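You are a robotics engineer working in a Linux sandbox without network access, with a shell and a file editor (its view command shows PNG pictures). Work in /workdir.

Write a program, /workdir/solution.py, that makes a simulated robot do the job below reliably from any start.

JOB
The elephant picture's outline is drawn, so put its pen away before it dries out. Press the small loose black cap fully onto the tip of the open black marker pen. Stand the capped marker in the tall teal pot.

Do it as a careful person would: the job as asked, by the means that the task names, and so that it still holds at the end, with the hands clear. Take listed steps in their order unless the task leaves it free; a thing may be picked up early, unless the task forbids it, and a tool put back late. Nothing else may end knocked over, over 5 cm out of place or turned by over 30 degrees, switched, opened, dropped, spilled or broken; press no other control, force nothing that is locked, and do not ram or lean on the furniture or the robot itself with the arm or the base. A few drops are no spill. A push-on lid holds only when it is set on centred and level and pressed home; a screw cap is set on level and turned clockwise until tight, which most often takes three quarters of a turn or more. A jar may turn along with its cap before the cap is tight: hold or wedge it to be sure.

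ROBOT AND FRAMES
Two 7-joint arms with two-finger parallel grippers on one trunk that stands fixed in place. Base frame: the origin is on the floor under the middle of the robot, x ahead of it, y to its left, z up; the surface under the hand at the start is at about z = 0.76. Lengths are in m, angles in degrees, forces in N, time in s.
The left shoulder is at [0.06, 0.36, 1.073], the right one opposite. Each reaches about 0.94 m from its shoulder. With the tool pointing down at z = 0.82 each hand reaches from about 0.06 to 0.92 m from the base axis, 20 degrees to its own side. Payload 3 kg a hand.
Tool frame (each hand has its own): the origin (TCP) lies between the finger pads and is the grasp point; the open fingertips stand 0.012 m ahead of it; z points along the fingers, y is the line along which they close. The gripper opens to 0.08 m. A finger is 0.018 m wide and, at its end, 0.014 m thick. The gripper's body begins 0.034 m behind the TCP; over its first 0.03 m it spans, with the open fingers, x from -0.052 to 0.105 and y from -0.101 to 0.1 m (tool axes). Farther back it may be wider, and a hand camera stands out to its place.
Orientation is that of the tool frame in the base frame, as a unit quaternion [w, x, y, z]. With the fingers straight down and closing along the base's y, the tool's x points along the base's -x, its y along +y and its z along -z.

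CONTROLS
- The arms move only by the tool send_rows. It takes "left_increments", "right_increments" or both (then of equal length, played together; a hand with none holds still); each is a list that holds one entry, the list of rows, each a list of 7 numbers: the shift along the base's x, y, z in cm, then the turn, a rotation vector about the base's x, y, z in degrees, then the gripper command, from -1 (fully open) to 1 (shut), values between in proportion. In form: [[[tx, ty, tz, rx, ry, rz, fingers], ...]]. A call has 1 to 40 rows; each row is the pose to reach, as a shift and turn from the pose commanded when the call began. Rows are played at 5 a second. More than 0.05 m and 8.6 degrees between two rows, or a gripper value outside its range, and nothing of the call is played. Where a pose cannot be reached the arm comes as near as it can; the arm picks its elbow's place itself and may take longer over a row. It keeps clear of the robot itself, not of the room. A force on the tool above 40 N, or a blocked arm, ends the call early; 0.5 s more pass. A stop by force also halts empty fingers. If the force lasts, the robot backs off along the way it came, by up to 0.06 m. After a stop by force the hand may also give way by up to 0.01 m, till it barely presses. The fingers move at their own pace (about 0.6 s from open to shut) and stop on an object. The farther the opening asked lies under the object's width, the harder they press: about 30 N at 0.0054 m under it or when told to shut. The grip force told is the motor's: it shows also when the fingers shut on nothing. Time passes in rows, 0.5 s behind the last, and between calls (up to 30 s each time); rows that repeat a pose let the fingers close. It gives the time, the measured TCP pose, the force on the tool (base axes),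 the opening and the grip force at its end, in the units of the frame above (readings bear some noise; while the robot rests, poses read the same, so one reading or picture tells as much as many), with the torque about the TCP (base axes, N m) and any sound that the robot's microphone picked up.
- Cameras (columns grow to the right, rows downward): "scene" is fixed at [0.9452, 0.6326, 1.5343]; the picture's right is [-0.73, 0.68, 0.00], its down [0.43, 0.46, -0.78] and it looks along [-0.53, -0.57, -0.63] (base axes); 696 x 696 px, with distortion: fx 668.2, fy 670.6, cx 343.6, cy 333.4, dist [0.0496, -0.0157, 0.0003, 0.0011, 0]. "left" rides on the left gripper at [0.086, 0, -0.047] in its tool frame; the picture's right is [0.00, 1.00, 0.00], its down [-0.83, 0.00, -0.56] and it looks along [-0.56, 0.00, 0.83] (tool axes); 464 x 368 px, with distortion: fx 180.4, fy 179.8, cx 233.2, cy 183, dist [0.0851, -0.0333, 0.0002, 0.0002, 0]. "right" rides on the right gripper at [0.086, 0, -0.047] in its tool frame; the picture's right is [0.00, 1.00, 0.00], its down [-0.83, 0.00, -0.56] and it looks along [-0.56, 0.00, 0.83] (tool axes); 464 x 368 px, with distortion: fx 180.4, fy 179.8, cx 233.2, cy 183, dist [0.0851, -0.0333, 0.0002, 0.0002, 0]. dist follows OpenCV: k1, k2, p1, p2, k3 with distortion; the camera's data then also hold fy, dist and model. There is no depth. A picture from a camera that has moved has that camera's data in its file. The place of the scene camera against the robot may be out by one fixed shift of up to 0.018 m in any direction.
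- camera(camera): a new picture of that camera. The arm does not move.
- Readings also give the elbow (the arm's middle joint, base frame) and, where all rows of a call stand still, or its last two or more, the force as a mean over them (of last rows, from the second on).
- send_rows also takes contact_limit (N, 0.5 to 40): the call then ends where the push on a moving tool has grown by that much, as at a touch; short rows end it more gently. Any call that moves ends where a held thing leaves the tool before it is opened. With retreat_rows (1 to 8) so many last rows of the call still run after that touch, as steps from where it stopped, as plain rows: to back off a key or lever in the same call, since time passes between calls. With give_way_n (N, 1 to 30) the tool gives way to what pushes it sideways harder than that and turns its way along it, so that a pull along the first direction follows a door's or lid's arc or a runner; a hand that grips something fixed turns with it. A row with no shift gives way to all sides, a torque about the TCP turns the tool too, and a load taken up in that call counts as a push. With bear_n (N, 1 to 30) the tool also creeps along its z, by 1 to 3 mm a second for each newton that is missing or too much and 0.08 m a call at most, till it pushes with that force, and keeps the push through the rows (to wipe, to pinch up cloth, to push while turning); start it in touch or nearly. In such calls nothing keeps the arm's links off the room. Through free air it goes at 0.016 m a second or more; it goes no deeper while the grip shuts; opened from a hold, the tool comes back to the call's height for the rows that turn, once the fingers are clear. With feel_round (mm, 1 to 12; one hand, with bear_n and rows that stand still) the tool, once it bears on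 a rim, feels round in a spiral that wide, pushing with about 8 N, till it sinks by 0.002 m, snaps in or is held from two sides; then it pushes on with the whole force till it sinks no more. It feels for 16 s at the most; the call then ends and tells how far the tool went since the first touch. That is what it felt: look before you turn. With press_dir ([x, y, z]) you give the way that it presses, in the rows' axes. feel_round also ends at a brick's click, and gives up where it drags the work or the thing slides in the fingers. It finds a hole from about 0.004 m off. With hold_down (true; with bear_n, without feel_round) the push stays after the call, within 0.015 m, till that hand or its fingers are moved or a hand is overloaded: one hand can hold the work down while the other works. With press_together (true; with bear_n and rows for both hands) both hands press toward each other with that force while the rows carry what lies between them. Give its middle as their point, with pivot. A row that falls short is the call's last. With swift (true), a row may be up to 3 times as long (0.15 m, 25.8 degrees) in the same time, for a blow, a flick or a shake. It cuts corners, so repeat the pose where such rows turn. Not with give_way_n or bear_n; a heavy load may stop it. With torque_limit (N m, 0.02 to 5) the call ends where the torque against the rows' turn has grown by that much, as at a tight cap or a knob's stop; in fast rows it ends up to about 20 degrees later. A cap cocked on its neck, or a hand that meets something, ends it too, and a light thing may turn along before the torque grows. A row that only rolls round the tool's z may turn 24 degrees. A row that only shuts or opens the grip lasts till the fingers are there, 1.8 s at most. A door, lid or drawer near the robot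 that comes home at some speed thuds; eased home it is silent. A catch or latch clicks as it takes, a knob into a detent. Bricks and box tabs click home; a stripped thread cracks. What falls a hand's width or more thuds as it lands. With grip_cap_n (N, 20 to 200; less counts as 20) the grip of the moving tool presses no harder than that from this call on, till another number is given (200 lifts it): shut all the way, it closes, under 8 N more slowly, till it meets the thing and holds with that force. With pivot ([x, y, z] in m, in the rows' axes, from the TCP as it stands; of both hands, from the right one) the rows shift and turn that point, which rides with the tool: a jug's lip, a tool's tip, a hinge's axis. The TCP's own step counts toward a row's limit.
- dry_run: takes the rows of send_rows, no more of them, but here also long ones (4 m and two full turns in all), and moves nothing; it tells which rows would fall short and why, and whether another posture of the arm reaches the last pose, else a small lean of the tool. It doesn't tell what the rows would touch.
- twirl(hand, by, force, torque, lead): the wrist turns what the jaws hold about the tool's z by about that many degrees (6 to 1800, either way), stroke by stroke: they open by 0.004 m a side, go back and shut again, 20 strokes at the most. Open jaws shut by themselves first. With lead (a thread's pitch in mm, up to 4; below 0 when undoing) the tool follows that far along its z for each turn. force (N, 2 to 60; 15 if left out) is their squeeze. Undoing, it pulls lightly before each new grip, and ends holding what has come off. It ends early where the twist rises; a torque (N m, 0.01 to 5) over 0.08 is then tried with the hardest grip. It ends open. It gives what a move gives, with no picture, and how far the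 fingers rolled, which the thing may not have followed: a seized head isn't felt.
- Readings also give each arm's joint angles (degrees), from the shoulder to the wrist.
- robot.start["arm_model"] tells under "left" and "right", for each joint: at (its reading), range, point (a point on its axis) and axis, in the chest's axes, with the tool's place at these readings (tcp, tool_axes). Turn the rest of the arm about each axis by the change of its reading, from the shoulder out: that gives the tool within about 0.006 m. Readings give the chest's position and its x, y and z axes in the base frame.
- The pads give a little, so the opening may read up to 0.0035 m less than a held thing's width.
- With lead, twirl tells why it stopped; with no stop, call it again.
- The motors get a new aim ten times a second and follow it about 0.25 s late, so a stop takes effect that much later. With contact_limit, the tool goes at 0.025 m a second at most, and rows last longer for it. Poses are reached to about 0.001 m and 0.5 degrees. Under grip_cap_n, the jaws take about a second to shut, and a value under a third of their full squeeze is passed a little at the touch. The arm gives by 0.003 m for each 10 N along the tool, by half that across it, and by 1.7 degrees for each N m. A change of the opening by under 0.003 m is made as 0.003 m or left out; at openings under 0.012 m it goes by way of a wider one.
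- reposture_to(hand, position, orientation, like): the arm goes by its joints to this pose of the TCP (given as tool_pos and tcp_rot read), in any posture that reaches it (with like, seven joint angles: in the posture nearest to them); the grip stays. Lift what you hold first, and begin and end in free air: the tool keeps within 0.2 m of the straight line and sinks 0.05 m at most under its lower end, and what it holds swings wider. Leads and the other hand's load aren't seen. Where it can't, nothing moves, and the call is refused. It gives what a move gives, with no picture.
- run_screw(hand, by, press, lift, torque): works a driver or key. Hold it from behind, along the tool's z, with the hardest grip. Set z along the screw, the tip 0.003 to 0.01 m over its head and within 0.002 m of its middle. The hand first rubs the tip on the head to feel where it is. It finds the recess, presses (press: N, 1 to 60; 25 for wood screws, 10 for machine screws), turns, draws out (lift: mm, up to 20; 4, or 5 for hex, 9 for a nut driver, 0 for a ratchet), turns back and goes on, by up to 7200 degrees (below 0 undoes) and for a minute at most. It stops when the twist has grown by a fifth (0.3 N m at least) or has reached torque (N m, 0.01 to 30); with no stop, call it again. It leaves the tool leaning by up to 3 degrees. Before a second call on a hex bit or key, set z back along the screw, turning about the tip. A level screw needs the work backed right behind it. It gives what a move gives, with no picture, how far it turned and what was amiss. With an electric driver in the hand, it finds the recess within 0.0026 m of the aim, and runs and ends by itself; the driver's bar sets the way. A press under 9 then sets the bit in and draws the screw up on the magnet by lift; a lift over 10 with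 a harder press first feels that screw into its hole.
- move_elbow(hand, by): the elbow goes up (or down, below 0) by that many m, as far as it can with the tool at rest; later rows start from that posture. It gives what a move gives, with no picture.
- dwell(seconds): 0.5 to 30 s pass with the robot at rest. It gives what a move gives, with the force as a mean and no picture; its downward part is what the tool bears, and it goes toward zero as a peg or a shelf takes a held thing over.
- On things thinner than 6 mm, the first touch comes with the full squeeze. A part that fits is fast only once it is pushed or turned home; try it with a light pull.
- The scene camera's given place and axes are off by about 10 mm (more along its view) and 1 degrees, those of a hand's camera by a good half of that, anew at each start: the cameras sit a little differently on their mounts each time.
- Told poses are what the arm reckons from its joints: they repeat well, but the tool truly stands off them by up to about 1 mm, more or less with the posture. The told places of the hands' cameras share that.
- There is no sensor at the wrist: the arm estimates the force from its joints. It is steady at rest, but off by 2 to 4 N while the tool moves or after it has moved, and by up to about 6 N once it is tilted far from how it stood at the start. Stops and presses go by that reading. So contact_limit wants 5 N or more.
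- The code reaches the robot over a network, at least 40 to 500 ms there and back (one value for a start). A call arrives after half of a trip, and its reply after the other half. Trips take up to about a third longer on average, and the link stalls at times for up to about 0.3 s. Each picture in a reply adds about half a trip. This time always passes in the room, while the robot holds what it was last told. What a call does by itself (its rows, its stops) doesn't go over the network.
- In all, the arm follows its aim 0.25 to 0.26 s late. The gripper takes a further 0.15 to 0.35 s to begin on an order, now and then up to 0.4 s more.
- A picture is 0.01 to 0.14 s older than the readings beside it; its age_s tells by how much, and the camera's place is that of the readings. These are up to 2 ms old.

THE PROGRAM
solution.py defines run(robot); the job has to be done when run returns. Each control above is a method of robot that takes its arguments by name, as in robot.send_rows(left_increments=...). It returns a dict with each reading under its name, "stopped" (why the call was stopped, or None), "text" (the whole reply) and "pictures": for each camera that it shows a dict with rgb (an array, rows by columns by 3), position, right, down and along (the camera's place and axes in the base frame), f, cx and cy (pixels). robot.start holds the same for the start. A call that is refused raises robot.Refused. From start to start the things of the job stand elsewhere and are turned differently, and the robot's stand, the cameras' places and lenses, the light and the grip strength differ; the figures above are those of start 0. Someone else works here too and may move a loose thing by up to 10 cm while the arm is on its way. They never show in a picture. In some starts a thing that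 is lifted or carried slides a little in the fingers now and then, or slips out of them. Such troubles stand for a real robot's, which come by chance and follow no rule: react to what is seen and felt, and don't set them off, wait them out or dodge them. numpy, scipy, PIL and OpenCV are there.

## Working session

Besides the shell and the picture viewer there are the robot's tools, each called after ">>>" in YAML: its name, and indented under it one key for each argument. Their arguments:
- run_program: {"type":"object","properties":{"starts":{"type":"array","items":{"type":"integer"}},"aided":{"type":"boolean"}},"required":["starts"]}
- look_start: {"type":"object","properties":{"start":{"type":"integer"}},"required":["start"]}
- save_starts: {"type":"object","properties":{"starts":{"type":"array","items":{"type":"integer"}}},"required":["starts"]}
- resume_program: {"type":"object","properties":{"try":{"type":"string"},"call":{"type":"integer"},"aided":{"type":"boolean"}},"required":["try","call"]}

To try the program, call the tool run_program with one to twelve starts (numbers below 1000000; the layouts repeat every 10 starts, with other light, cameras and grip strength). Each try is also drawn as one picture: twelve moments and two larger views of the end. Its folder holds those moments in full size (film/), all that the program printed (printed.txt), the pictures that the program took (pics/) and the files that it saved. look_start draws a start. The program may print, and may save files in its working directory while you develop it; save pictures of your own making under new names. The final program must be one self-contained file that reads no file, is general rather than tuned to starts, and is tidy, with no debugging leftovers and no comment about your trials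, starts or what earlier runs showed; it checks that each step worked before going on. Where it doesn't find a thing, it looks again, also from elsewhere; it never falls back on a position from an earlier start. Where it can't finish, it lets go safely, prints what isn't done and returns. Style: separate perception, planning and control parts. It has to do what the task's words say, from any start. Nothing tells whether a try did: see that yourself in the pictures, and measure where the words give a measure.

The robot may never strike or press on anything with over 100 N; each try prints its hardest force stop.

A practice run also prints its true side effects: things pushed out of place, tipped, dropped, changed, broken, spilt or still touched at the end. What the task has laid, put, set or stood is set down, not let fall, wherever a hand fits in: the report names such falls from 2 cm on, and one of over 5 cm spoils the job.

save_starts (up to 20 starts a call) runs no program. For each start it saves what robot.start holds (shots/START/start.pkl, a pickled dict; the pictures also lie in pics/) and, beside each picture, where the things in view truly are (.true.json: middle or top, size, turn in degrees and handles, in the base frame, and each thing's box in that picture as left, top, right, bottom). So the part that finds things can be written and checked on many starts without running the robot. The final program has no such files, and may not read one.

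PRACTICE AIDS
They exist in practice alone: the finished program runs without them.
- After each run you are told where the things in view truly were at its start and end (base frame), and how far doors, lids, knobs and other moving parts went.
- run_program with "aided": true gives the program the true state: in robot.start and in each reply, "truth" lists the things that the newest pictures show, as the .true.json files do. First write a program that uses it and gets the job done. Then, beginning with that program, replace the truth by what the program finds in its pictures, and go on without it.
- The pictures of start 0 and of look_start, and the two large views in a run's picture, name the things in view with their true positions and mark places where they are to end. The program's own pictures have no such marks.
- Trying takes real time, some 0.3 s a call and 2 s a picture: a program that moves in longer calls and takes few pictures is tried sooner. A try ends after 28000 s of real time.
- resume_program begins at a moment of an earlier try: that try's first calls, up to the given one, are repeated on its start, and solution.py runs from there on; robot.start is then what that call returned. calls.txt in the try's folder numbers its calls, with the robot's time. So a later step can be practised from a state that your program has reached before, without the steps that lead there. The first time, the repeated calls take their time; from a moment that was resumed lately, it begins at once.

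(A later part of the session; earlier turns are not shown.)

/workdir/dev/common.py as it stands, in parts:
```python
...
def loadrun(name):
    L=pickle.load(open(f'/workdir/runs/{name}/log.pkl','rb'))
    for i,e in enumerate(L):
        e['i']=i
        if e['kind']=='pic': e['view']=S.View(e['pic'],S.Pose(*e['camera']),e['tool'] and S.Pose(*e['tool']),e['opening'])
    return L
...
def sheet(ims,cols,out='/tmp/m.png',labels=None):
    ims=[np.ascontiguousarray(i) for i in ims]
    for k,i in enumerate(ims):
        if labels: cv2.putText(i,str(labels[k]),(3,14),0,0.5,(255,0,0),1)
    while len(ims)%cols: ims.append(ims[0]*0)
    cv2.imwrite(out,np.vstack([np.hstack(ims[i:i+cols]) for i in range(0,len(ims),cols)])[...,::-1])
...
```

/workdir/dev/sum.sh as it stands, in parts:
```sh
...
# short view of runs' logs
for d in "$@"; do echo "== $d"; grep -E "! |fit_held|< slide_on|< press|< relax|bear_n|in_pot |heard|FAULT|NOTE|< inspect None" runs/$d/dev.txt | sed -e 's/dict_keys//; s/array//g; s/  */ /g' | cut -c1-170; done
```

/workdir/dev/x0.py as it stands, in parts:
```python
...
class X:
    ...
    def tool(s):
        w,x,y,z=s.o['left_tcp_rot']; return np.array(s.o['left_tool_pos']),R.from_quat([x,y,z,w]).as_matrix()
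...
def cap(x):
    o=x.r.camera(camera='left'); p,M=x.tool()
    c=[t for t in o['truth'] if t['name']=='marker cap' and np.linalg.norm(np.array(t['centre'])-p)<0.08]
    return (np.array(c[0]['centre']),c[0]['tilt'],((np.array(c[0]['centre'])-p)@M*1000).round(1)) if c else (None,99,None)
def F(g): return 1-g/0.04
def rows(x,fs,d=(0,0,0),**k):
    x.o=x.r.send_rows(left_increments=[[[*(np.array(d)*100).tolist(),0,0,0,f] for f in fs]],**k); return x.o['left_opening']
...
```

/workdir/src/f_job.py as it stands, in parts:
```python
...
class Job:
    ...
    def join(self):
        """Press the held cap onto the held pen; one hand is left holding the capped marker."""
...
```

>>> run_program:
  starts: [230,231,232,233,234,235,236,237,238,239]

```text
start 230: the program ran to its end; ended at 147 s after 101 calls; force stops 1, the hardest at 40 N; side effects: none; picture: runs/036_start230/film.png
truly, at the start (base frame, m): marker pen middle [0.743, -0.079, 0.765], turned 75.0 degrees; brush pot middle [0.413, 0.37, 0.81], turned -8.0 degrees; marker cap middle [0.57, -0.039, 0.781], turned -90.0 degrees; stick-on mirror middle [0.632, 0.119, 0.762], turned -90.0 degrees; paint jar middle [0.758, -0.127, 0.779], turned -118.0 degrees; stick-on mirror middle [0.659, 0.124, 0.762], turned -90.0 degrees; backing card middle [0.65, 0.1, 0.76], turned -78.0 degrees; stick-on mirror middle [0.641, 0.076, 0.762], turned -90.0 degrees; elephant picture middle [0.731, -0.221, 0.762], turned -107.0 degrees; blank board middle [0.68, 0.36, 0.762], turned -97.0 degrees; paint jar lid middle [0.772, -0.177, 0.77], turned -90.0 degrees; stick-on mirror middle [0.668, 0.081, 0.762], turned -90.0 degrees; flat paintbrush middle [0.668, -0.303, 0.767], turned 45.0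 degrees; marker cap middle [0.642, 0.484, 0.766], turned 85.0 degrees
truly, at the end (base frame, m): marker pen middle [0.427, 0.359, 0.83], turned 127.0 degrees; brush pot middle [0.413, 0.37, 0.81], turned -8.0 degrees; marker cap middle [0.439, 0.35, 0.881], turned -15.0 degrees; tape roll middle [0.63, -0.387, 0.763], turned 96.0 degrees; eraser middle [0.62, -0.5, 0.766], turned -65.0 degrees; marker cap middle [0.642, 0.484, 0.766], turned 85.0 degrees; marker cap middle [0.632, 0.51, 0.766], turned 92.0 degrees; blank board middle [0.68, 0.36, 0.762], turned -97.0 degrees; flat paintbrush middle [0.668, -0.303, 0.767], turned 45.0 degrees; blue marker pen middle [0.695, 0.48, 0.766], turned 85.0 degrees; red marker pen middle [0.685, 0.512, 0.766], turned 92.0 degrees; pencil middle [0.734, -0.392, 0.763], turned -14.0 degrees; mixing cup middle [0.75, -0.445, 0.776], turned -90.0 degrees; elephant picture middle [0.731, -0.221, 0.762], turned -107.0 degrees; dryer switch middle [0.776, -0.635, 0.81], slid to -0.0 (shut 0.0, open 0.016); rinsing glass middle [0.85, -0.455, 0.803], turned -90.0 degrees
truly, parts that move: dryer switch slides from 0 (shut) to 16 (open) mm: -0 at the start, -0 to -0 on the way, -0 at the end
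Done: the capped marker stands in the teal pot.

start 231: the program ran to its end; ended at 181 s after 98 calls; force stops 0; side effects: none; picture: runs/036_start231/film.png
truly, at the start (base frame, m): marker pen middle [0.743, -0.13, 0.765], turned 75.0 degrees; brush pot middle [0.516, 0.341, 0.81], turned 19.0 degrees; blank board middle [0.68, 0.31, 0.762], turned -97.0 degrees; marker cap middle [0.642, 0.434, 0.766], turned 85.0 degrees; marker cap middle [0.632, 0.46, 0.766], turned 92.0 degrees; flat paintbrush middle [0.668, -0.354, 0.767], turned 45.0 degrees; marker cap middle [0.57, -0.089, 0.781], turned -90.0 degrees; stick-on mirror middle [0.632, 0.068, 0.762], turned -90.0 degrees; blue marker pen middle [0.695, 0.43, 0.766], turned 85.0 degrees; elephant picture middle [0.731, -0.271, 0.762], turned -107.0 degrees; stick-on mirror middle [0.659, 0.074, 0.762], turned -90.0 degrees; paint jar middle [0.757, -0.177, 0.779], turned -118.0 degrees; red marker pen middle [0.685, 0.462, 0.766], turned 92.0 degrees; paint jar lid middle [0.772, -0.227, 0.77], turned -90.0 degrees; backing card middle [0.65, 0.05, 0.76], turned -78.0 degrees
truly, at the end (base frame, m): marker pen middle [0.53, 0.329, 0.83], turned 119.0 degrees; brush pot middle [0.516, 0.341, 0.81], turned 19.0 degrees; marker cap middle [0.54, 0.318, 0.881], turned -18.0 degrees; tape roll middle [0.63, -0.437, 0.763], turned 96.0 degrees; marker cap middle [0.632, 0.46, 0.766], turned 92.0 degrees; marker cap middle [0.642, 0.434, 0.766], turned 85.0 degrees; flat paintbrush middle [0.668, -0.354, 0.767], turned 45.0 degrees; eraser middle [0.62, -0.55, 0.766], turned -65.0 degrees; red marker pen middle [0.685, 0.462, 0.766], turned 92.0 degrees; blue marker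 pen middle [0.695, 0.43, 0.766], turned 85.0 degrees; blank board middle [0.68, 0.31, 0.762], turned -97.0 degrees; pencil middle [0.734, -0.442, 0.763], turned -14.0 degrees; mixing cup middle [0.75, -0.495, 0.776], turned -90.0 degrees; elephant picture middle [0.731, -0.271, 0.762], turned -107.0 degrees; paint jar lid middle [0.772, -0.227, 0.77], turned -90.0 degrees; rinsing glass middle [0.85, -0.505, 0.803], turned -90.0 degrees
Done: the capped marker stands in the teal pot.

start 232: the program ran to its end; ended at 178 s after 102 calls; force stops 0; side effects: none; picture: runs/036_start232/film.png
truly, at the start (base frame, m): marker pen middle [0.793, -0.08, 0.765], turned 75.0 degrees; brush pot middle [0.527, 0.212, 0.81], turned -18.0 degrees; stick-on mirror middle [0.682, 0.118, 0.762], turned -90.0 degrees; marker cap middle [0.62, -0.039, 0.781], turned -90.0 degrees; stick-on mirror middle [0.709, 0.124, 0.762], turned -90.0 degrees; backing card middle [0.7, 0.1, 0.76], turned -78.0 degrees; stick-on mirror middle [0.691, 0.075, 0.762], turned -90.0 degrees; blank board middle [0.73, 0.36, 0.762], turned -97.0 degrees; stick-on mirror middle [0.718, 0.081, 0.762], turned -90.0 degrees; flat paintbrush middle [0.718, -0.304, 0.767], turned 45.0 degrees; paint jar middle [0.807, -0.127, 0.779], turned -118.0 degrees; elephant picture middle [0.781, -0.221, 0.762], turned -107.0 degrees; marker cap middle [0.692, 0.484, 0.766], turned 85.0 degrees; paint jar lid middle [0.822, -0.177, 0.77], turned -90.0 degrees
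truly, at the end (base frame, m): marker pen middle [0.537, 0.197, 0.83], turned 104.0 degrees; brush pot middle [0.527, 0.212, 0.81], turned -18.0 degrees; marker cap middle [0.545, 0.184, 0.881], turned -31.0 degrees; eraser middle [0.67, -0.5, 0.766], turned -65.0 degrees; tape roll middle [0.68, -0.387, 0.763], turned 96.0 degrees; marker cap middle [0.692, 0.484, 0.766], turned 85.0 degrees; marker cap middle [0.682, 0.51, 0.766], turned 92.0 degrees; blank board middle [0.73, 0.36, 0.762], turned -97.0 degrees; flat paintbrush middle [0.718, -0.304, 0.767], turned 45.0 degrees; blue marker pen middle [0.745, 0.48, 0.766], turned 85.0 degrees; red marker pen middle [0.735, 0.512, 0.766], turned 92.0 degrees; pencil middle [0.784, -0.392, 0.763], turned -14.0 degrees; mixing cup middle [0.8, -0.445, 0.776], turned -90.0 degrees; elephant picture middle [0.781, -0.221, 0.762], turned -107.0 degrees; dryer switch middle [0.826, -0.635, 0.81], slid to -0.0 (shut 0.0, open 0.016); stick-on mirror middle [0.682, 0.118, 0.762], turned -90.0 degrees
truly, parts that move: dryer switch slides from 0 (shut) to 16 (open) mm: -0 at the start, -0 to -0 on the way, -0 at the end
Done: the capped marker stands in the teal pot.

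start 233: the program ran to its end; ended at 168 s after 110 calls; force stops 0; side effects: none; picture: runs/036_start233/film.png
truly, at the start (base frame, m): marker pen middle [0.743, -0.13, 0.765], turned 75.0 degrees; brush pot middle [0.514, 0.216, 0.81], turned -124.0 degrees; blank board middle [0.68, 0.31, 0.762], turned -97.0 degrees; marker cap middle [0.57, -0.089, 0.781], turned -90.0 degrees; marker cap middle [0.642, 0.434, 0.766], turned 85.0 degrees; blue marker pen middle [0.695, 0.43, 0.766], turned 85.0 degrees; marker cap middle [0.632, 0.46, 0.766], turned 92.0 degrees; red marker pen middle [0.685, 0.462, 0.766], turned 92.0 degrees; stick-on mirror middle [0.659, 0.074, 0.762], turned -90.0 degrees; stick-on mirror middle [0.632, 0.068, 0.762], turned -90.0 degrees; flat paintbrush middle [0.668, -0.354, 0.767], turned 45.0 degrees
truly, at the end (base frame, m): marker pen middle [0.525, 0.201, 0.83], turned 109.0 degrees; brush pot middle [0.514, 0.216, 0.81], turned -124.0 degrees; marker cap middle [0.531, 0.188, 0.881], turned -39.0 degrees; tape roll middle [0.63, -0.437, 0.763], turned 96.0 degrees; marker cap middle [0.632, 0.46, 0.766], turned 92.0 degrees; marker cap middle [0.642, 0.434, 0.766], turned 85.0 degrees; eraser middle [0.62, -0.55, 0.766], turned -65.0 degrees; flat paintbrush middle [0.668, -0.354, 0.767], turned 45.0 degrees; red marker pen middle [0.685, 0.462, 0.766], turned 92.0 degrees; blue marker pen middle [0.695, 0.43, 0.766], turned 85.0 degrees; blank board middle [0.68, 0.31, 0.762], turned -97.0 degrees; pencil middle [0.734, -0.442, 0.763], turned -14.0 degrees; mixing cup middle [0.75, -0.495, 0.776], turned -90.0 degrees; elephant picture middle [0.731, -0.271, 0.762], turned -107.0 degrees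; paint jar lid middle [0.772, -0.227, 0.77], turned -90.0 degrees; rinsing glass middle [0.85, -0.505, 0.803], turned -90.0 degrees
Trying again: the cap slipped out of the fingers.
Done: the capped marker stands in the teal pot.

start 234: the program ran to its end; ended at 168 s after 99 calls; force stops 1, the hardest at 40 N; side effects: none; picture: runs/036_start234/film.png
truly, at the start (base frame, m): marker pen middle [0.693, -0.18, 0.765], turned 75.0 degrees; brush pot middle [0.318, 0.023, 0.81], turned 59.0 degrees; marker cap middle [0.52, -0.139, 0.781], turned -90.0 degrees; flat paintbrush middle [0.618, -0.404, 0.767], turned 45.0 degrees; blank board middle [0.63, 0.26, 0.762], turned -97.0 degrees; tape roll middle [0.58, -0.487, 0.763], turned 96.0 degrees; elephant picture middle [0.681, -0.321, 0.762], turned -107.0 degrees; stick-on mirror middle [0.609, 0.024, 0.762], turned -90.0 degrees; stick-on mirror middle [0.582, 0.018, 0.762], turned -90.0 degrees; paint jar middle [0.707, -0.227, 0.779], turned -118.0 degrees; backing card middle [0.6, 0.0, 0.76], turned -78.0 degrees
truly, at the end (base frame, m): marker pen middle [0.318, 0.005, 0.83], turned 71.0 degrees; brush pot middle [0.318, 0.023, 0.81], turned 59.0 degrees; marker cap middle [0.582, 0.41, 0.766], turned 92.0 degrees; marker cap middle [0.592, 0.384, 0.766], turned 85.0 degrees; tape roll middle [0.58, -0.487, 0.763], turned 96.0 degrees; flat paintbrush middle [0.618, -0.404, 0.767], turned 45.0 degrees; red marker pen middle [0.635, 0.412, 0.766], turned 92.0 degrees; blue marker pen middle [0.645, 0.38, 0.766], turned 85.0 degrees; pencil middle [0.684, -0.492, 0.763], turned -14.0 degrees; eraser middle [0.57, -0.6, 0.766], turned -65.0 degrees; elephant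 picture middle [0.681, -0.321, 0.762], turned -107.0 degrees; blank board middle [0.63, 0.26, 0.762], turned -97.0 degrees; mixing cup middle [0.7, -0.545, 0.776], turned -90.0 degrees; paint jar lid middle [0.722, -0.277, 0.77], turned -90.0 degrees; paint jar middle [0.707, -0.227, 0.779], turned -118.0 degrees; rinsing glass middle [0.8, -0.555, 0.803], turned -90.0 degrees
Done: the capped marker stands in the teal pot.

start 235: the program ran to its end; ended at 154 s after 99 calls; force stops 0; side effects: none; picture: runs/036_start235/film.png
truly, at the start (base frame, m): marker pen middle [0.743, -0.079, 0.765], turned 75.0 degrees; brush pot middle [0.495, 0.188, 0.81], turned 116.0 degrees; marker cap middle [0.57, -0.039, 0.781], turned -90.0 degrees; blank board middle [0.68, 0.36, 0.762], turned -97.0 degrees; flat paintbrush middle [0.668, -0.303, 0.767], turned 45.0 degrees; stick-on mirror middle [0.632, 0.119, 0.762], turned -90.0 degrees; stick-on mirror middle [0.659, 0.124, 0.762], turned -90.0 degrees; elephant picture middle [0.731, -0.221, 0.762], turned -107.0 degrees; marker cap middle [0.642, 0.484, 0.766], turned 85.0 degrees; backing card middle [0.65, 0.1, 0.76], turned -78.0 degrees; paint jar middle [0.758, -0.127, 0.779], turned -118.0 degrees; tape roll middle [0.63, -0.387, 0.763], turned 96.0 degrees; blue marker pen middle [0.695, 0.48, 0.766], turned 85.0 degrees; stick-on mirror middle [0.641, 0.076, 0.762], turned -90.0 degrees; paint jar lid middle [0.772, -0.177, 0.77], turned -90.0 degrees; stick-on mirror middle [0.668, 0.081, 0.762], turned -90.0 degrees
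truly, at the end (base frame, m): marker pen middle [0.504, 0.172, 0.83], turned 101.0 degrees; brush pot middle [0.495, 0.188, 0.81], turned 116.0 degrees; tape roll middle [0.63, -0.387, 0.763], turned 96.0 degrees; eraser middle [0.62, -0.5, 0.766], turned -65.0 degrees; marker cap middle [0.642, 0.484, 0.766], turned 85.0 degrees; marker cap middle [0.632, 0.51, 0.766], turned 92.0 degrees; marker cap middle [0.51, 0.158, 0.88], turned -35.0 degrees; blank board middle [0.68, 0.36, 0.762], turned -97.0 degrees; flat paintbrush middle [0.668, -0.303, 0.767], turned 45.0 degrees; red marker pen middle [0.685, 0.512, 0.766], turned 92.0 degrees; pencil middle [0.734, -0.392, 0.763], turned -14.0 degrees; mixing cup middle [0.75, -0.445, 0.776], turned -90.0 degrees; elephant picture middle [0.731, -0.221, 0.762], turned -107.0 degrees; dryer switch middle [0.776, -0.635, 0.81], slid to -0.0 (shut 0.0, open 0.016); rinsing glass middle [0.85, -0.455, 0.803], turned -90.0 degrees; craft dryer middle [0.769, -0.632, 0.783], turned 160.0 degrees
truly, parts that move: dryer switch slides from 0 (shut) to 16 (open) mm: -0 at the start, -0 to -0 on the way, -0 at the end
Done: the capped marker stands in the teal pot.

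start 236: the program ran to its end; ended at 176 s after 101 calls; force stops 0; side effects: none; picture: runs/036_start236/film.png
truly, at the start (base frame, m): marker pen middle [0.693, -0.129, 0.765], turned 75.0 degrees; brush pot middle [0.423, 0.087, 0.81], turned 177.0 degrees; blank board middle [0.63, 0.31, 0.762], turned -97.0 degrees; marker cap middle [0.592, 0.434, 0.766], turned 85.0 degrees; stick-on mirror middle [0.609, 0.074, 0.762], turned -90.0 degrees; blue marker pen middle [0.645, 0.43, 0.766], turned 85.0 degrees; stick-on mirror middle [0.582, 0.069, 0.762], turned -90.0 degrees; flat paintbrush middle [0.618, -0.353, 0.767], turned 45.0 degrees; marker cap middle [0.582, 0.46, 0.766], turned 92.0 degrees; backing card middle [0.6, 0.05, 0.76], turned -78.0 degrees; red marker pen middle [0.635, 0.462, 0.766], turned 92.0 degrees; tape roll middle [0.58, -0.437, 0.763], turned 96.0 degrees; stick-on mirror middle [0.618, 0.031, 0.762], turned -90.0 degrees; stick-on mirror middle [0.591, 0.026, 0.762], turned -90.0 degrees; marker cap middle [0.52, -0.089, 0.781], turned -90.0 degrees; flower picture middle [0.775, 0.095, 0.762], turned -84.0 degrees
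truly, at the end (base frame, m): marker pen middle [0.426, 0.069, 0.83], turned 85.0 degrees; brush pot middle [0.423, 0.087, 0.81], turned 177.0 degrees; tape roll middle [0.58, -0.437, 0.763], turned 96.0 degrees; marker cap middle [0.582, 0.46, 0.766], turned 92.0 degrees; marker cap middle [0.592, 0.434, 0.766], turned 85.0 degrees; flat paintbrush middle [0.618, -0.353, 0.767], turned 45.0 degrees; eraser middle [0.57, -0.55, 0.766], turned -65.0 degrees; red marker pen middle [0.635, 0.462, 0.766], turned 92.0 degrees; blue marker pen middle [0.645, 0.43, 0.766], turned 85.0 degrees; pencil middle [0.684, -0.442, 0.763], turned -14.0 degrees; blank board middle [0.63, 0.31, 0.762], turned -97.0 degrees; mixing cup middle [0.7, -0.495, 0.776], turned -90.0 degrees; elephant picture middle [0.681, -0.271, 0.762], turned -107.0 degrees; rinsing glass middle [0.8, -0.505, 0.803], turned -90.0 degrees; paint jar lid middle [0.722, -0.227, 0.77], turned -90.0 degrees; dryer switch middle [0.726, -0.685, 0.81], slid to -0.0 (shut 0.0, open 0.016)
truly, parts that move: dryer switch slides from 0 (shut) to 16 (open) mm: -0 at the start, -0 to -0 on the way, -0 at the end
Done: the capped marker stands in the teal pot.

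start 237: the program ran to its end; ended at 184 s after 119 calls; force stops 0; side effects: none; picture: runs/036_start237/film.png
truly, at the start (base frame, m): marker pen middle [0.793, -0.079, 0.765], turned 75.0 degrees; brush pot middle [0.458, 0.314, 0.81], turned 173.0 degrees; marker cap middle [0.62, -0.039, 0.781], turned -90.0 degrees; flat paintbrush middle [0.718, -0.303, 0.767], turned 45.0 degrees; blank board middle [0.73, 0.36, 0.762], turned -97.0 degrees; marker cap middle [0.692, 0.484, 0.766], turned 85.0 degrees; marker cap middle [0.682, 0.51, 0.766], turned 92.0 degrees; elephant picture middle [0.781, -0.221, 0.762], turned -107.0 degrees; tape roll middle [0.68, -0.387, 0.763], turned 96.0 degrees; paint jar middle [0.808, -0.127, 0.779], turned -118.0 degrees; blue marker pen middle [0.745, 0.48, 0.766], turned 85.0 degrees
truly, at the end (base frame, m): marker pen middle [0.472, 0.3, 0.831], turned 118.0 degrees; brush pot middle [0.458, 0.314, 0.81], turned 173.0 degrees; marker cap middle [0.48, 0.29, 0.882], turned -24.0 degrees; eraser middle [0.67, -0.5, 0.766], turned -65.0 degrees; tape roll middle [0.68, -0.387, 0.763], turned 96.0 degrees; marker cap middle [0.692, 0.484, 0.766], turned 85.0 degrees; marker cap middle [0.682, 0.51, 0.766], turned 92.0 degrees; blank board middle [0.73, 0.36, 0.762], turned -97.0 degrees; flat paintbrush middle [0.718, -0.303, 0.767], turned 45.0 degrees; blue marker pen middle [0.745, 0.48, 0.766], turned 85.0 degrees; red marker pen middle [0.735, 0.512, 0.766], turned 92.0 degrees; pencil middle [0.784, -0.392, 0.763], turned -14.0 degrees; mixing cup middle [0.8, -0.445, 0.776], turned -90.0 degrees; elephant picture middle [0.781, -0.221, 0.762], turned -107.0 degrees; dryer switch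 middle [0.826, -0.635, 0.81], slid to -0.0 (shut 0.0, open 0.016); stick-on mirror middle [0.682, 0.119, 0.762], turned -90.0 degrees
truly, parts that move: dryer switch slides from 0 (shut) to 16 (open) mm: -0 at the start, -0 to -0 on the way, -0 at the end
Trying again: the cap slipped out of the fingers.
Done: the capped marker stands in the teal pot.

start 238: the program ran to its end; ended at 172 s after 95 calls; force stops 0; side effects: none; picture: runs/036_start238/film.png
truly, at the start (base frame, m): marker pen middle [0.693, -0.18, 0.765], turned 75.0 degrees; brush pot middle [0.406, 0.256, 0.81], turned 4.0 degrees; blank board middle [0.63, 0.26, 0.762], turned -97.0 degrees; blue marker pen middle [0.645, 0.38, 0.766], turned 85.0 degrees; marker cap middle [0.592, 0.384, 0.766], turned 85.0 degrees; marker cap middle [0.52, -0.139, 0.781], turned -90.0 degrees; marker cap middle [0.582, 0.41, 0.766], turned 92.0 degrees; red marker pen middle [0.635, 0.412, 0.766], turned 92.0 degrees; flat paintbrush middle [0.618, -0.404, 0.767], turned 45.0 degrees; elephant picture middle [0.681, -0.321, 0.762], turned -107.0 degrees; painting turntable middle [0.9, 0.28, 0.813], turned to 0.0 degrees (shut 0.0, open 360.0); stick-on mirror middle [0.609, 0.024, 0.762], turned -90.0 degrees; paint jar middle [0.707, -0.227, 0.779], turned -118.0 degrees; tape roll middle [0.58, -0.487, 0.763], turned 96.0 degrees; stick-on mirror middle [0.582, 0.018, 0.762], turned -90.0 degrees; paint jar lid middle [0.722, -0.277, 0.77], turned -90.0 degrees
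truly, at the end (base frame, m): marker pen middle [0.418, 0.242, 0.83], turned 110.0 degrees; brush pot middle [0.406, 0.256, 0.81], turned 4.0 degrees; marker cap middle [0.426, 0.23, 0.88], turned -34.0 degrees; marker cap middle [0.582, 0.41, 0.766], turned 92.0 degrees; marker cap middle [0.592, 0.384, 0.766], turned 85.0 degrees; tape roll middle [0.58, -0.487, 0.763], turned 96.0 degrees; flat paintbrush middle [0.618, -0.404, 0.767], turned 45.0 degrees; red marker pen middle [0.635, 0.412, 0.766], turned 92.0 degrees; blue marker pen middle [0.645, 0.38, 0.766], turned 85.0 degrees; pencil middle [0.684, -0.492, 0.763], turned -14.0 degrees; eraser middle [0.57, -0.6, 0.766], turned -65.0 degrees; elephant picture middle [0.681, -0.321, 0.762], turned -107.0 degrees; blank board middle [0.63, 0.26, 0.762], turned -97.0 degrees; mixing cup middle [0.7, -0.545, 0.776], turned -90.0 degrees; paint jar lid middle [0.722, -0.277, 0.77], turned -90.0 degrees; paint jar middle [0.707, -0.227, 0.779], turned -118.0 degrees
truly, parts that move: painting turntable turns from 0 (shut) to 360 (open) degrees: 0 at the start, 0 to 0 on the way, 0 at the end
Done: the capped marker stands in the teal pot.

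start 239: the program ran to its end; ended at 269 s after 136 calls; force stops 0; side effects: none; picture: runs/036_start239/film.png
truly, at the start (base frame, m): marker pen middle [0.793, -0.18, 0.765], turned 75.0 degrees; brush pot middle [0.497, 0.032, 0.81], turned -135.0 degrees; marker cap middle [0.62, -0.139, 0.781], turned -90.0 degrees; stick-on mirror middle [0.682, 0.018, 0.762], turned -90.0 degrees; stick-on mirror middle [0.709, 0.024, 0.762], turned -90.0 degrees; blank board middle [0.73, 0.26, 0.762], turned -97.0 degrees; backing card middle [0.7, 0.0, 0.76], turned -78.0 degrees; stick-on mirror middle [0.691, -0.025, 0.762], turned -90.0 degrees; stick-on mirror middle [0.718, -0.019, 0.762], turned -90.0 degrees; flat paintbrush middle [0.718, -0.404, 0.767], turned 45.0 degrees
truly, at the end (base frame, m): marker pen middle [0.501, 0.014, 0.83], turned 88.0 degrees; brush pot middle [0.497, 0.032, 0.81], turned -135.0 degrees; marker cap middle [0.682, 0.41, 0.766], turned 92.0 degrees; tape roll middle [0.68, -0.487, 0.763], turned 96.0 degrees; marker cap middle [0.692, 0.384, 0.766], turned 85.0 degrees; flat paintbrush middle [0.718, -0.404, 0.767], turned 45.0 degrees; red marker pen middle [0.735, 0.412, 0.766], turned 92.0 degrees; eraser middle [0.67, -0.6, 0.766], turned -65.0 degrees; blue marker pen middle [0.745, 0.38, 0.766], turned 85.0 degrees; pencil middle [0.784, -0.492, 0.763], turned -14.0 degrees; blank board middle [0.73, 0.26, 0.762], turned -97.0 degrees; elephant picture middle [0.781, -0.321, 0.762], turned -107.0 degrees; mixing cup middle [0.8, -0.545, 0.776], turned -90.0 degrees; paint jar lid middle [0.822, -0.277, 0.77], turned -90.0 degrees; paint jar middle [0.807, -0.227, 0.779], turned -118.0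 degrees; marker cap middle [0.503, -0.001, 0.881], turned -53.0 degrees
Trying again: the cap slipped out of the fingers.
Trying again: the cap slipped out of the fingers.
Done: the capped marker stands in the teal pot.
```

```bash
cd /workdir && for s in 230 234; do echo == $s; sed -n '/> gauge/,/> pass_on/p' runs/036_start$s/dev.txt | sed -e 's/dict_keys//; s/array//g; s/  */ /g' | cut -c1-220; done; grep -H -E "< press|< relax" runs/036_*/dev.txt runs/020_*/dev.txt | sed 's/runs.//; s/.dev.txt//' | cut -c1-120; cd dev; python3 - <<'E'
from common import *
ims=[];lab=[]
for s in range(230,240):
    L=loadrun(f'036_start{s}'); e=[e for e in L if e['kind']=='pic'][-1]
    ims.append(cv2.resize(e['pic']['rgb'][0:260,102:362],(312,312),interpolation=cv2.INTER_CUBIC)); lab.append(s)
sheet(ims,5,labels=lab)
E
```

```text
== 230
[85.4] > gauge
 fit_held pen [21.8 0. 8.2] ax [57.3 -0. -0.3] -> pen [20.6 0.6 12.7] ax [57.2 0.4 3.3] 0.84
 fit_held cap [0.5 0. 8.5] ax [-0. -0. 57.3] -> cap [-0.7 -0.4 8. ] ax [-0.7 0.3 57.3] 0.95
[89.7] < gauge ['cap [-0.7 -0.4 8. ] ax [-0.7 0.3 57.3]', 'pen [20.6 0.6 12.7] ax [57.2 0.4 3.3]']
[89.7] > slide_on
 call 93.7 ['left'] (['contact_limit']) stopped in row 11 (left hand): the force on the tool changed by as much as was asked; the [] [([572.4, -40.2, 961.4])]
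 call 102.2 ['left'] (['bear_n', 'feel_round', 'press_dir']) stopped in row 10 (left hand): it sank and bears again, or is held from two sides; the com [] [([582.1, -49.3, 948.6])]
[102.2] < slide_on None depth 32.2 F 0.5 -2.0 grip 23.6 24.0
[102.2] > press
 push 3.2 -4.1
 push 5.6 -6.0
 push 7.6 -8.6
 push 11.0 -12.3
 push 12.8 -14.0
 push 14.0 -15.5
 call 108.0 ['left'] ([]) ['heard: snap'] [([585.5, -54.1, 944.7])]
[108.0] < press None depth 33.5 F 14.0 -15.5 grip 24.5 24.0
[108.0] > relax
[109.3] < relax None depth 33.3 F 3.4 -5.1 grip 24.1 24.0
[109.3] > pass_on
== 234
[99.0] > gauge
 fit_held pen [21.8 0. 9.4] ax [57.3 -0. -0.1] -> pen [21. -0.5 10.1] ax [57.3 0.7 -0.4] 0.75
 fit_held cap [0.1 0. 8.5] ax [-0.1 -0. 57.3] -> cap [2.6 0. 9.4] ax [ 1. -0. 57.3] 0.9
[105.0] < gauge ['cap [2.6 0. 9.4] ax [ 1. -0. 57.3]', 'pen [21. -0.5 10.1] ax [57.3 0.7 -0.4]']
[105.0] > slide_on
 call 109.5 ['left'] (['contact_limit']) stopped in row 12 (left hand): the force on the tool changed by as much as was asked; the [] [([574.5, -47.7, 967.4])]
 call 118.2 ['left'] (['bear_n', 'feel_round', 'press_dir']) stopped in row 10 (left hand): it sank and bears again, or is held from two sides; the com [] [([583.5, -57.3, 954.9])]
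[118.2] < slide_on None depth 32.5 F 1.4 -0.4 grip 34.8 34.7
[118.2] > press
 push 3.5 -2.8
 push 6.2 -6.7
 push 7.9 -8.6
 push 7.8 -8.9
 call 122.7 ['left'] ([]) ['heard: snap'] [([586.1, -59.8, 952.1])]
[122.7] < press None depth 33.9 F 7.8 -8.9 grip 34.9 34.3
[122.7] > relax
[124.0] < relax None depth 34.0 F -1.8 -0.8 grip 34.8 35.1
[124.0] > pass_on
036_start230:[108.0] < press None depth 33.5 F 14.0 -15.5 grip 24.5 24.0
036_start230:[109.3] < relax None depth 33.3 F 3.4 -5.1 grip 24.1 24.0
036_start231:[135.0] < press None depth 34.0 F 13.2 -12.6 grip 33.7 33.9
036_start231:[136.5] < relax None depth 34.0 F 5.3 -6.3 grip 34.4 34.2
036_start232:[127.9] < press None depth 32.8 F 9.1 -9.5 grip 27.8 28.1
036_start232:[129.4] < relax None depth 33.0 F -2.0 -0.7 grip 27.8 27.7
036_start233:[131.1] < press None depth 28.9 F 1.9 0.0 grip 36.0 36.0
036_start233:[132.1] < relax None depth 28.8 F -3.5 3.6 grip 36.5 35.6
036_start234:[122.7] < press None depth 33.9 F 7.8 -8.9 grip 34.9 34.3
036_start234:[124.0] < relax None depth 34.0 F -1.8 -0.8 grip 34.8 35.1
036_start235:[113.8] < press None depth 34.1 F 12.5 -12.4 grip 37.2 37.3
036_start235:[115.0] < relax None depth 33.8 F 1.8 -3.8 grip 37.0 37.2
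036_start236:[128.9] < press None depth 34.0 F 13.9 -16.2 grip 30.2 29.9
036_start236:[130.6] < relax None depth 33.8 F 1.0 -4.7 grip 30.0 29.8
036_start237:[140.3] < press None depth 35.8 F 13.8 -14.9 grip 35.8 35.9
036_start237:[141.8] < relax None depth 35.8 F 2.9 -5.8 grip 36.5 35.4
036_start238:[122.5] < press None depth 34.4 F -0.9 -2.8 grip 43.6 44.1
036_start238:[123.7] < relax None depth 34.2 F -5.8 0.4 grip 44.0 44.2
036_start239:[216.2] < press None depth 33.2 F 15.8 -14.7 grip 40.7 40.9
036_start239:[218.1] < relax None depth 32.9 F 6.1 -6.5 grip 40.6 40.4
020_start120:[133.6] < press None depth 34.4 F 11.7 -13.8 grip 37.1 36.5
020_start120:[135.2] < relax None depth 34.2 F -0.8 -0.7 grip 36.9 37.5
020_start121:[131.8] < press None depth 33.6 F 16.3 -14.7 grip 44.9 45.4
020_start121:[133.3] < relax None depth 33.6 F 2.0 -4.1 grip 45.2 45.0
020_start122:[103.7] < press None depth 34.3 F 1.6 -3.4 grip 30.6 30.3
020_start122:[104.7] < relax None depth 34.3 F -3.4 1.2 grip 30.2 30.6
020_start123:[189.9] < press None depth 34.6 F 2.3 0.6 grip 26.1 26.0
020_start123:[190.9] < relax None depth 35.1 F -3.8 3.6 grip 26.3 25.9
020_start124:[261.2] < press None depth 32.6 F -1.3 0.2 grip 38.0 37.2
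020_start124:[262.2] < relax None depth 32.3 F -7.6 7.0 grip 38.2 37.7
020_start125:[129.8] < press None depth 33.8 F 11.3 -8.2 grip 21.1 21.5
020_start125:[131.2] < relax None depth 33.9 F 2.9 -0.1 grip 20.8 21.1
020_start126:[126.5] < press None depth 36.9 F 14.3 -11.9 grip 32.3 32.9
020_start126:[127.8] < relax None depth 36.9 F 5.4 -3.4 grip 32.6 33.2
020_start127:[204.9] < press None depth 32.4 F 18.3 -15.3 grip 22.3 22.7
020_start127:[206.3] < relax None depth 31.9 F 3.9 -5.1 grip 22.9 23.1
020_start128:[105.2] < press None depth 33.6 F 12.3 -8.8 grip 23.7 23.0
020_start128:[106.3] < relax None depth 33.6 F 2.3 -1.2 grip 23.3 22.4
020_start129:[121.6] < press None depth 32.7 F 9.8 -10.7 grip 41.3 40.7
020_start129:[123.1] < relax None depth 32.8 F 0.1 -0.4 grip 40.8 40.8
```

View /tmp/m.png

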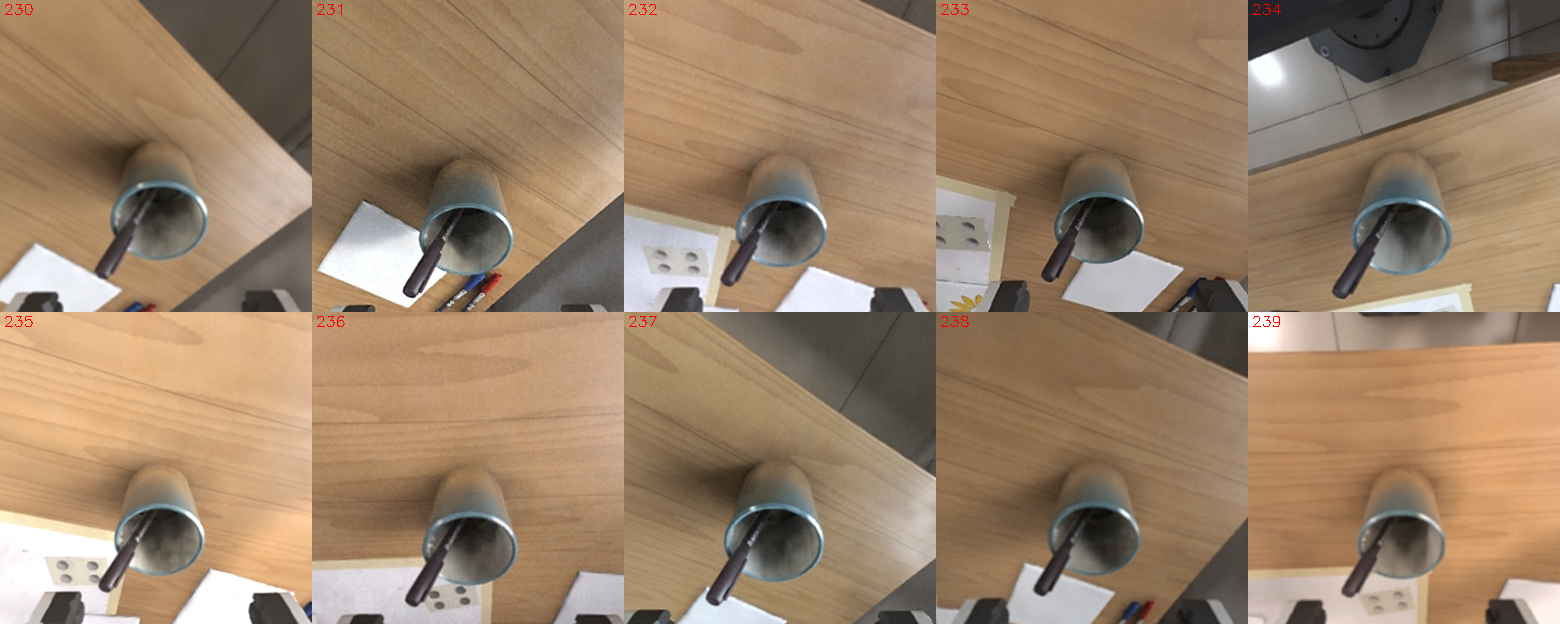

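```bash
cd /workdir && for s in 230 234; do echo == $s; grep -n -E "   call|> " runs/036_start$s/dev.txt | sed -e 's/dict_keys//; s/array//g; s/  */ /g' | cut -c1-210 | grep -B1 call; done; cat runs/036_start230/printed.txt | head
```

```text
== 230
14:[18.8] > pick right
15: call 24.4 ['right'] (['contact_limit']) stopped in row 7 (right hand): the force on the tool changed by as much as was asked; the [] [([739.8, -77.9, 772.3])]
17: call 35.5 ['right'] (['contact_limit']) stopped in row 6 (right hand): the force on the tool changed by as much as was asked; the [] [([696.2, -2. , 772.7])]
--
23:[45.9] > pick right
24: call 51.5 ['right'] (['contact_limit']) stopped in row 7 (right hand): the force on the tool changed by as much as was asked; the [] [([719. , 10.3, 772.3])]
--
32:[73.2] > pick left
33: call 78.8 ['left'] ([]) stopped in row 1 (left hand): the force on the tool passed its limit at 40 N (the readings [] [([569.1, -39.2, 788.8])]
--
40:[89.7] > slide_on
41: call 93.7 ['left'] (['contact_limit']) stopped in row 11 (left hand): the force on the tool changed by as much as was asked; the [] [([572.4, -40.2, 961.4])]
42: call 102.2 ['left'] (['bear_n', 'feel_round', 'press_dir']) stopped in row 10 (left hand): it sank and bears again, or is held from two sides; the com [] [([582.1, -49.3, 948.6])]
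44:[102.2] > press
51: call 108.0 ['left'] ([]) ['heard: snap'] [([585.5, -54.1, 944.7])]
--
60:[121.0] > locate_pot
65: call 133.6 ['left'] (['contact_limit']) stopped in row 15 (left hand): the force on the tool changed by as much as was asked; the [] [([413.2, 370.1, 892. ])]
== 234
13:[21.6] > pick right
14: call 27.9 ['right'] (['contact_limit']) stopped in row 6 (right hand): the force on the tool changed by as much as was asked; the [] [([ 690.1, -177.8, 772.8])]
16: call 39.9 ['right'] (['contact_limit']) stopped in row 7 (right hand): the force on the tool changed by as much as was asked; the [] [([ 636.7, -101.4, 773.7])]
--
22:[51.5] > pick right
23: call 57.6 ['right'] (['contact_limit']) stopped in row 6 (right hand): the force on the tool changed by as much as was asked; the [] [([659.2, -91.5, 772.7])]
--
31:[84.0] > pick left
32: call 90.5 ['left'] ([]) stopped in row 1 (left hand): the force on the tool passed its limit at 40 N (the readings [] [([ 519.1, -140. , 789. ])]
--
39:[105.0] > slide_on
40: call 109.5 ['left'] (['contact_limit']) stopped in row 12 (left hand): the force on the tool changed by as much as was asked; the [] [([574.5, -47.7, 967.4])]
41: call 118.2 ['left'] (['bear_n', 'feel_round', 'press_dir']) stopped in row 10 (left hand): it sank and bears again, or is held from two sides; the com [] [([583.5, -57.3, 954.9])]
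43:[118.2] > press
48: call 122.7 ['left'] ([]) ['heard: snap'] [([586.1, -59.8, 952.1])]
--
57:[137.0] > locate_pot
62: call 150.1 ['left'] (['contact_limit']) stopped in row 15 (left hand): the force on the tool changed by as much as was asked; the [] [([318.4, 19.4, 893.6])]
Done: the capped marker stands in the teal pot.
```

```bash
cd /workdir && grep -H "passed its limit" runs/*/dev.txt | grep "call" | sed -e 's/dict_keys//; s/array//g; s/  */ /g' | cut -c1-200; grep -n " 7[5-9]\.[0-9] s\| 8[0-2]\.[0-9] s" runs/036_start230/calls.txt; cat > solution.py <<'E'
def run(robot):
    print(robot.start['text'][:900])
E
```

```text
runs/020_start124/dev.txt: call 151.1 ['left'] ([]) stopped in row 11 (right hand): the force on the tool passed its limit at 44 N (the readin [] [([ 507.1, -179.1, 880.5])]
runs/036_start230/dev.txt: call 78.8 ['left'] ([]) stopped in row 1 (left hand): the force on the tool passed its limit at 40 N (the readings [] [([569.1, -39.2, 788.8])]
runs/036_start234/dev.txt: call 90.5 ['left'] ([]) stopped in row 1 (left hand): the force on the tool passed its limit at 40 N (the readings [] [([ 519.1, -140. , 789. ])]
52:52 76.7 s send_rows
53:53 76.8 s camera
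54:54 77.6 s send_rows
55:55 78.8 s send_rows
56:56 80.1 s send_rows
57:57 81.1 s send_rows
```

>>> resume_program:
  try: "036_start230"
  call: 55
  aided: true

```text
start 230: the program ran to its end; ended at 79 s after 0 calls; force stops 1, the hardest at 40 N; side effects: black marker is still touched; black marker/cap is still touched; picture: runs/037_start230/film.png
truly, at the start (base frame, m): marker pen middle [0.743, -0.079, 0.765], turned 75.0 degrees; brush pot middle [0.413, 0.37, 0.81], turned -8.0 degrees; marker cap middle [0.57, -0.039, 0.781], turned -90.0 degrees; stick-on mirror middle [0.632, 0.119, 0.762], turned -90.0 degrees; paint jar middle [0.758, -0.127, 0.779], turned -118.0 degrees; stick-on mirror middle [0.659, 0.124, 0.762], turned -90.0 degrees; backing card middle [0.65, 0.1, 0.76], turned -78.0 degrees; stick-on mirror middle [0.641, 0.076, 0.762], turned -90.0 degrees; elephant picture middle [0.731, -0.221, 0.762], turned -107.0 degrees; blank board middle [0.68, 0.36, 0.762], turned -97.0 degrees; paint jar lid middle [0.772, -0.177, 0.77], turned -90.0 degrees; stick-on mirror middle [0.668, 0.081, 0.762], turned -90.0 degrees; flat paintbrush middle [0.668, -0.303, 0.767], turned 45.0 degrees; marker cap middle [0.642, 0.484, 0.766], turned 85.0 degrees
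truly, at the end (base frame, m): marker pen middle [0.518, -0.35, 0.91], turned 90.0 degrees; brush pot middle [0.413, 0.37, 0.81], turned -8.0 degrees; marker cap middle [0.569, -0.039, 0.781], turned -97.0 degrees; stick-on mirror middle [0.641, 0.076, 0.762], turned -90.0 degrees; stick-on mirror middle [0.668, 0.081, 0.762], turned -90.0 degrees; backing card middle [0.65, 0.1, 0.76], turned -78.0 degrees; stick-on mirror middle [0.632, 0.119, 0.762], turned -90.0 degrees; tape roll middle [0.63, -0.387, 0.763], turned 96.0 degrees; stick-on mirror middle [0.659, 0.124, 0.762], turned -90.0 degrees; flat paintbrush middle [0.668, -0.303, 0.767], turned 45.0 degrees; paint jar middle [0.758, -0.127, 0.779], turned -118.0 degrees; eraser middle [0.62, -0.5, 0.766], turned -65.0 degrees; elephant picture middle [0.731, -0.221, 0.762], turned -107.0 degrees; paint jar lid middle [0.772, -0.177, 0.77], turned -90.0 degrees; pencil middle [0.734, -0.392, 0.763], turned -14.0 degrees; mixing cup middle [0.75, -0.445, 0.776], turned -90.0 degrees
t: 78.8
left_tool_pos: [0.569, -0.0392, 0.789]
left_tcp_rot: [0.002, 0.865, 0.501, 0.001]
left_ft_force: [0.6, -0.4, 0.1]
left_mean force: [-0.47, -0.44, 0.94]
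left_wrist_torque: [0.14, 0.0, 0.11]
left_opening: 0.011
left_grasp_force: 24.3
left_joint angles: [17.6, 43.2, 21.6, 103.1, -24.1, 38.1, -66.7]
left_elbow: [0.3101, 0.249, 1.251]
right_tool_pos: [0.5402, -0.3494, 0.9198]
right_tcp_rot: [-0.001, 0.001, 1.0, -0.003]
right_ft_force: [1.4, -0.3, 1.1]
right_mean force: [1.98, -0.21, 1.46]
right_wrist_torque: [0.04, 0.12, 0.12]
right_opening: 0.0093
right_grasp_force: 24.1
right_joint angles: [0.3, 2.6, 1.0, 140.6, -0.5, 37.0, 1.8]
right_elbow: [0.1571, -0.3581, 1.3848]
left joints allow a turn about the tool's z of: [160.0, -230.0]
chest position: [-0.0002, 0.0, 1.0729]
chest axes: [[1.0, 0.0, 0.0], [0.0, 1.0, 0.0], [0.0, 0.0, 1.0]]
stops so far: 1, the hardest at 40 N
stopped in row
```

```bash
cd /workdir && cat dev/x0.py > solution.py && cat >> solution.py <<'E'
def run(robot):
    x=X(robot); rng=np.random.default_rng(0)
    for method in ('direct','staged','ramp','cap'):
        out=[]
        for i in range(9):
            c,tilt,rel=cap(x)
            if tilt>5: print('fell',method,out); return
            p,M=x.tool(); goal=c+M@np.array([*rng.uniform(-1.2,1.2,2),-8.3])*1e-3
            rows(x,[F(.036)]*2,goal-p)
            d=(0,0,0.0003); k=dict(contact_limit=6)
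            if method=='direct': rows(x,[1]*5,d,**k)
            if method=='staged': rows(x,[F(.016)]*2); rows(x,[1]*5,d,**k)
            if method=='ramp': rows(x,[F(g) for g in (.016,.016,.013,.010,.007,.004,0,0)],d,**k)
            if method=='cap': rows(x,[1]*7,d,grip_cap_n=60,**k)
            s=x.o['stopped']; f=x.o['left_ft_force'][2]; rows(x,[1]*2)
            out.append((('40' if 'passed' in s else '6') if s else '-',x.o['left_opening'],f,x.o['left_grasp_force']))
            rows(x,[F(.036)]*3)
        print(method,out)
E
```

```text
(no output)
```

>>> resume_program:
  try: "036_start230"
  call: 54
  aided: true

```text
start 230: the program ran to its end; ended at 299 s after 189 calls; force stops 1, the hardest at 40 N; side effects: black marker is still touched; picture: runs/038_start230/film.png
truly, at the start (base frame, m): marker pen middle [0.743, -0.079, 0.765], turned 75.0 degrees; brush pot middle [0.413, 0.37, 0.81], turned -8.0 degrees; marker cap middle [0.57, -0.039, 0.781], turned -90.0 degrees; stick-on mirror middle [0.632, 0.119, 0.762], turned -90.0 degrees; paint jar middle [0.758, -0.127, 0.779], turned -118.0 degrees; stick-on mirror middle [0.659, 0.124, 0.762], turned -90.0 degrees; backing card middle [0.65, 0.1, 0.76], turned -78.0 degrees; stick-on mirror middle [0.641, 0.076, 0.762], turned -90.0 degrees; elephant picture middle [0.731, -0.221, 0.762], turned -107.0 degrees; blank board middle [0.68, 0.36, 0.762], turned -97.0 degrees; paint jar lid middle [0.772, -0.177, 0.77], turned -90.0 degrees; stick-on mirror middle [0.668, 0.081, 0.762], turned -90.0 degrees; flat paintbrush middle [0.668, -0.303, 0.767], turned 45.0 degrees; marker cap middle [0.642, 0.484, 0.766], turned 85.0 degrees
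truly, at the end (base frame, m): marker pen middle [0.518, -0.35, 0.91], turned 90.0 degrees; brush pot middle [0.413, 0.37, 0.81], turned -8.0 degrees; marker cap middle [0.566, -0.037, 0.781], turned -98.0 degrees; stick-on mirror middle [0.641, 0.076, 0.762], turned -90.0 degrees; stick-on mirror middle [0.668, 0.081, 0.762], turned -90.0 degrees; backing card middle [0.65, 0.1, 0.76], turned -78.0 degrees; stick-on mirror middle [0.632, 0.119, 0.762], turned -90.0 degrees; tape roll middle [0.63, -0.387, 0.763], turned 96.0 degrees; stick-on mirror middle [0.659, 0.124, 0.762], turned -90.0 degrees; flat paintbrush middle [0.668, -0.303, 0.767], turned 45.0 degrees; paint jar middle [0.758, -0.127, 0.779], turned -118.0 degrees; eraser middle [0.62, -0.5, 0.766], turned -65.0 degrees; elephant picture middle [0.731, -0.221, 0.762], turned -107.0 degrees; pencil middle [0.734, -0.392, 0.763], turned -14.0 degrees; paint jar lid middle [0.772, -0.177, 0.77], turned -90.0 degrees; mixing cup middle [0.75, -0.445, 0.776], turned -90.0 degrees
direct [('-', 0.011, -1.0, 23.9), ('-', 0.011, -0.9, 24.1), ('40', 0.011, -0.2, 24.1), ('-', 0.011, 0.6, 24.1), ('-', 0.011, 0.3, 23.9), ('-', 0.011, 0.2, 24.0), ('-', 0.011, 0.2, 24.0), ('-', 0.011, -0.1, 23.6), ('-', 0.011, -0.5, 23.9)]
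staged [('-', 0.011, -0.9, 24.1), ('-', 0.011, -0.8, 23.5), ('-', 0.011, -0.4, 23.8), ('-', 0.011, -0.6, 23.9), ('-', 0.011, -1.1, 24.1), ('-', 0.011, -0.4, 23.6), ('-', 0.011, -0.4, 24.7), ('-', 0.011, -0.1, 24.3), ('-', 0.011, -0.4, 23.7)]
ramp [('-', 0.011, -0.5, 17.1), ('-', 0.011, -0.9, 16.6), ('-', 0.011, -1.1, 16.5), ('-', 0.011, -1.2, 16.7), ('-', 0.011, -1.3, 16.5), ('-', 0.011, -1.3, 17.2), ('-', 0.011, -0.8, 16.7), ('-', 0.011, -1.3, 16.8), ('-', 0.011, -1.9, 16.6)]
cap [('-', 0.011, -2.1, 23.8), ('6', 0.011, -2.0, 23.4), ('-', 0.011, -1.4, 23.3), ('-', 0.011, -1.1, 24.1), ('-', 0.011, -1.2, 24.0), ('-', 0.011, -1.0, 24.2), ('-', 0.011, -1.8, 23.7), ('-', 0.011, -2.3, 24.1), ('-', 0.011, -1.5, 24.1)]
```

```bash
cd /workdir && cat dev/x0.py > solution.py && cat >> solution.py <<'E'
def run(robot):
    x=X(robot); rng=np.random.default_rng(1); res={}
    home=cap(x)[0]
    for i in range(160):
        method=('direct','staged16','staged13','high')[i%4]
        if i%2==0 or True:
            c,tilt,rel=cap(x)
            if tilt>5: print('fell',method,i); break
        p,M=x.tool(); goal=c+M@np.array([*rng.uniform(-1.0,1.0,2),-8.3 if method!='high' else -11])*1e-3
        rows(x,[F(.036)]*2,goal-p)
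        d=(0,0,0.0002); k=dict(contact_limit=6)
        if method=='staged16': rows(x,[F(.016)]*2)
        if method=='staged13': rows(x,[F(.0135)]*2)
        rows(x,[1]*4,d,**k)
        s=x.o['stopped']
        res.setdefault(method,[]).append(((('X' if 'passed' in s else '6') if s else '-'),x.o['left_opening'],x.o['left_grasp_force']))
        rows(x,[F(.036)]*2)
    for m,v in res.items(): print(m,''.join(a[0] for a in v),min(a[1] for a in v),max(a[1] for a in v),min(a[2] for a in v))
E
```

```text
(no output)
```

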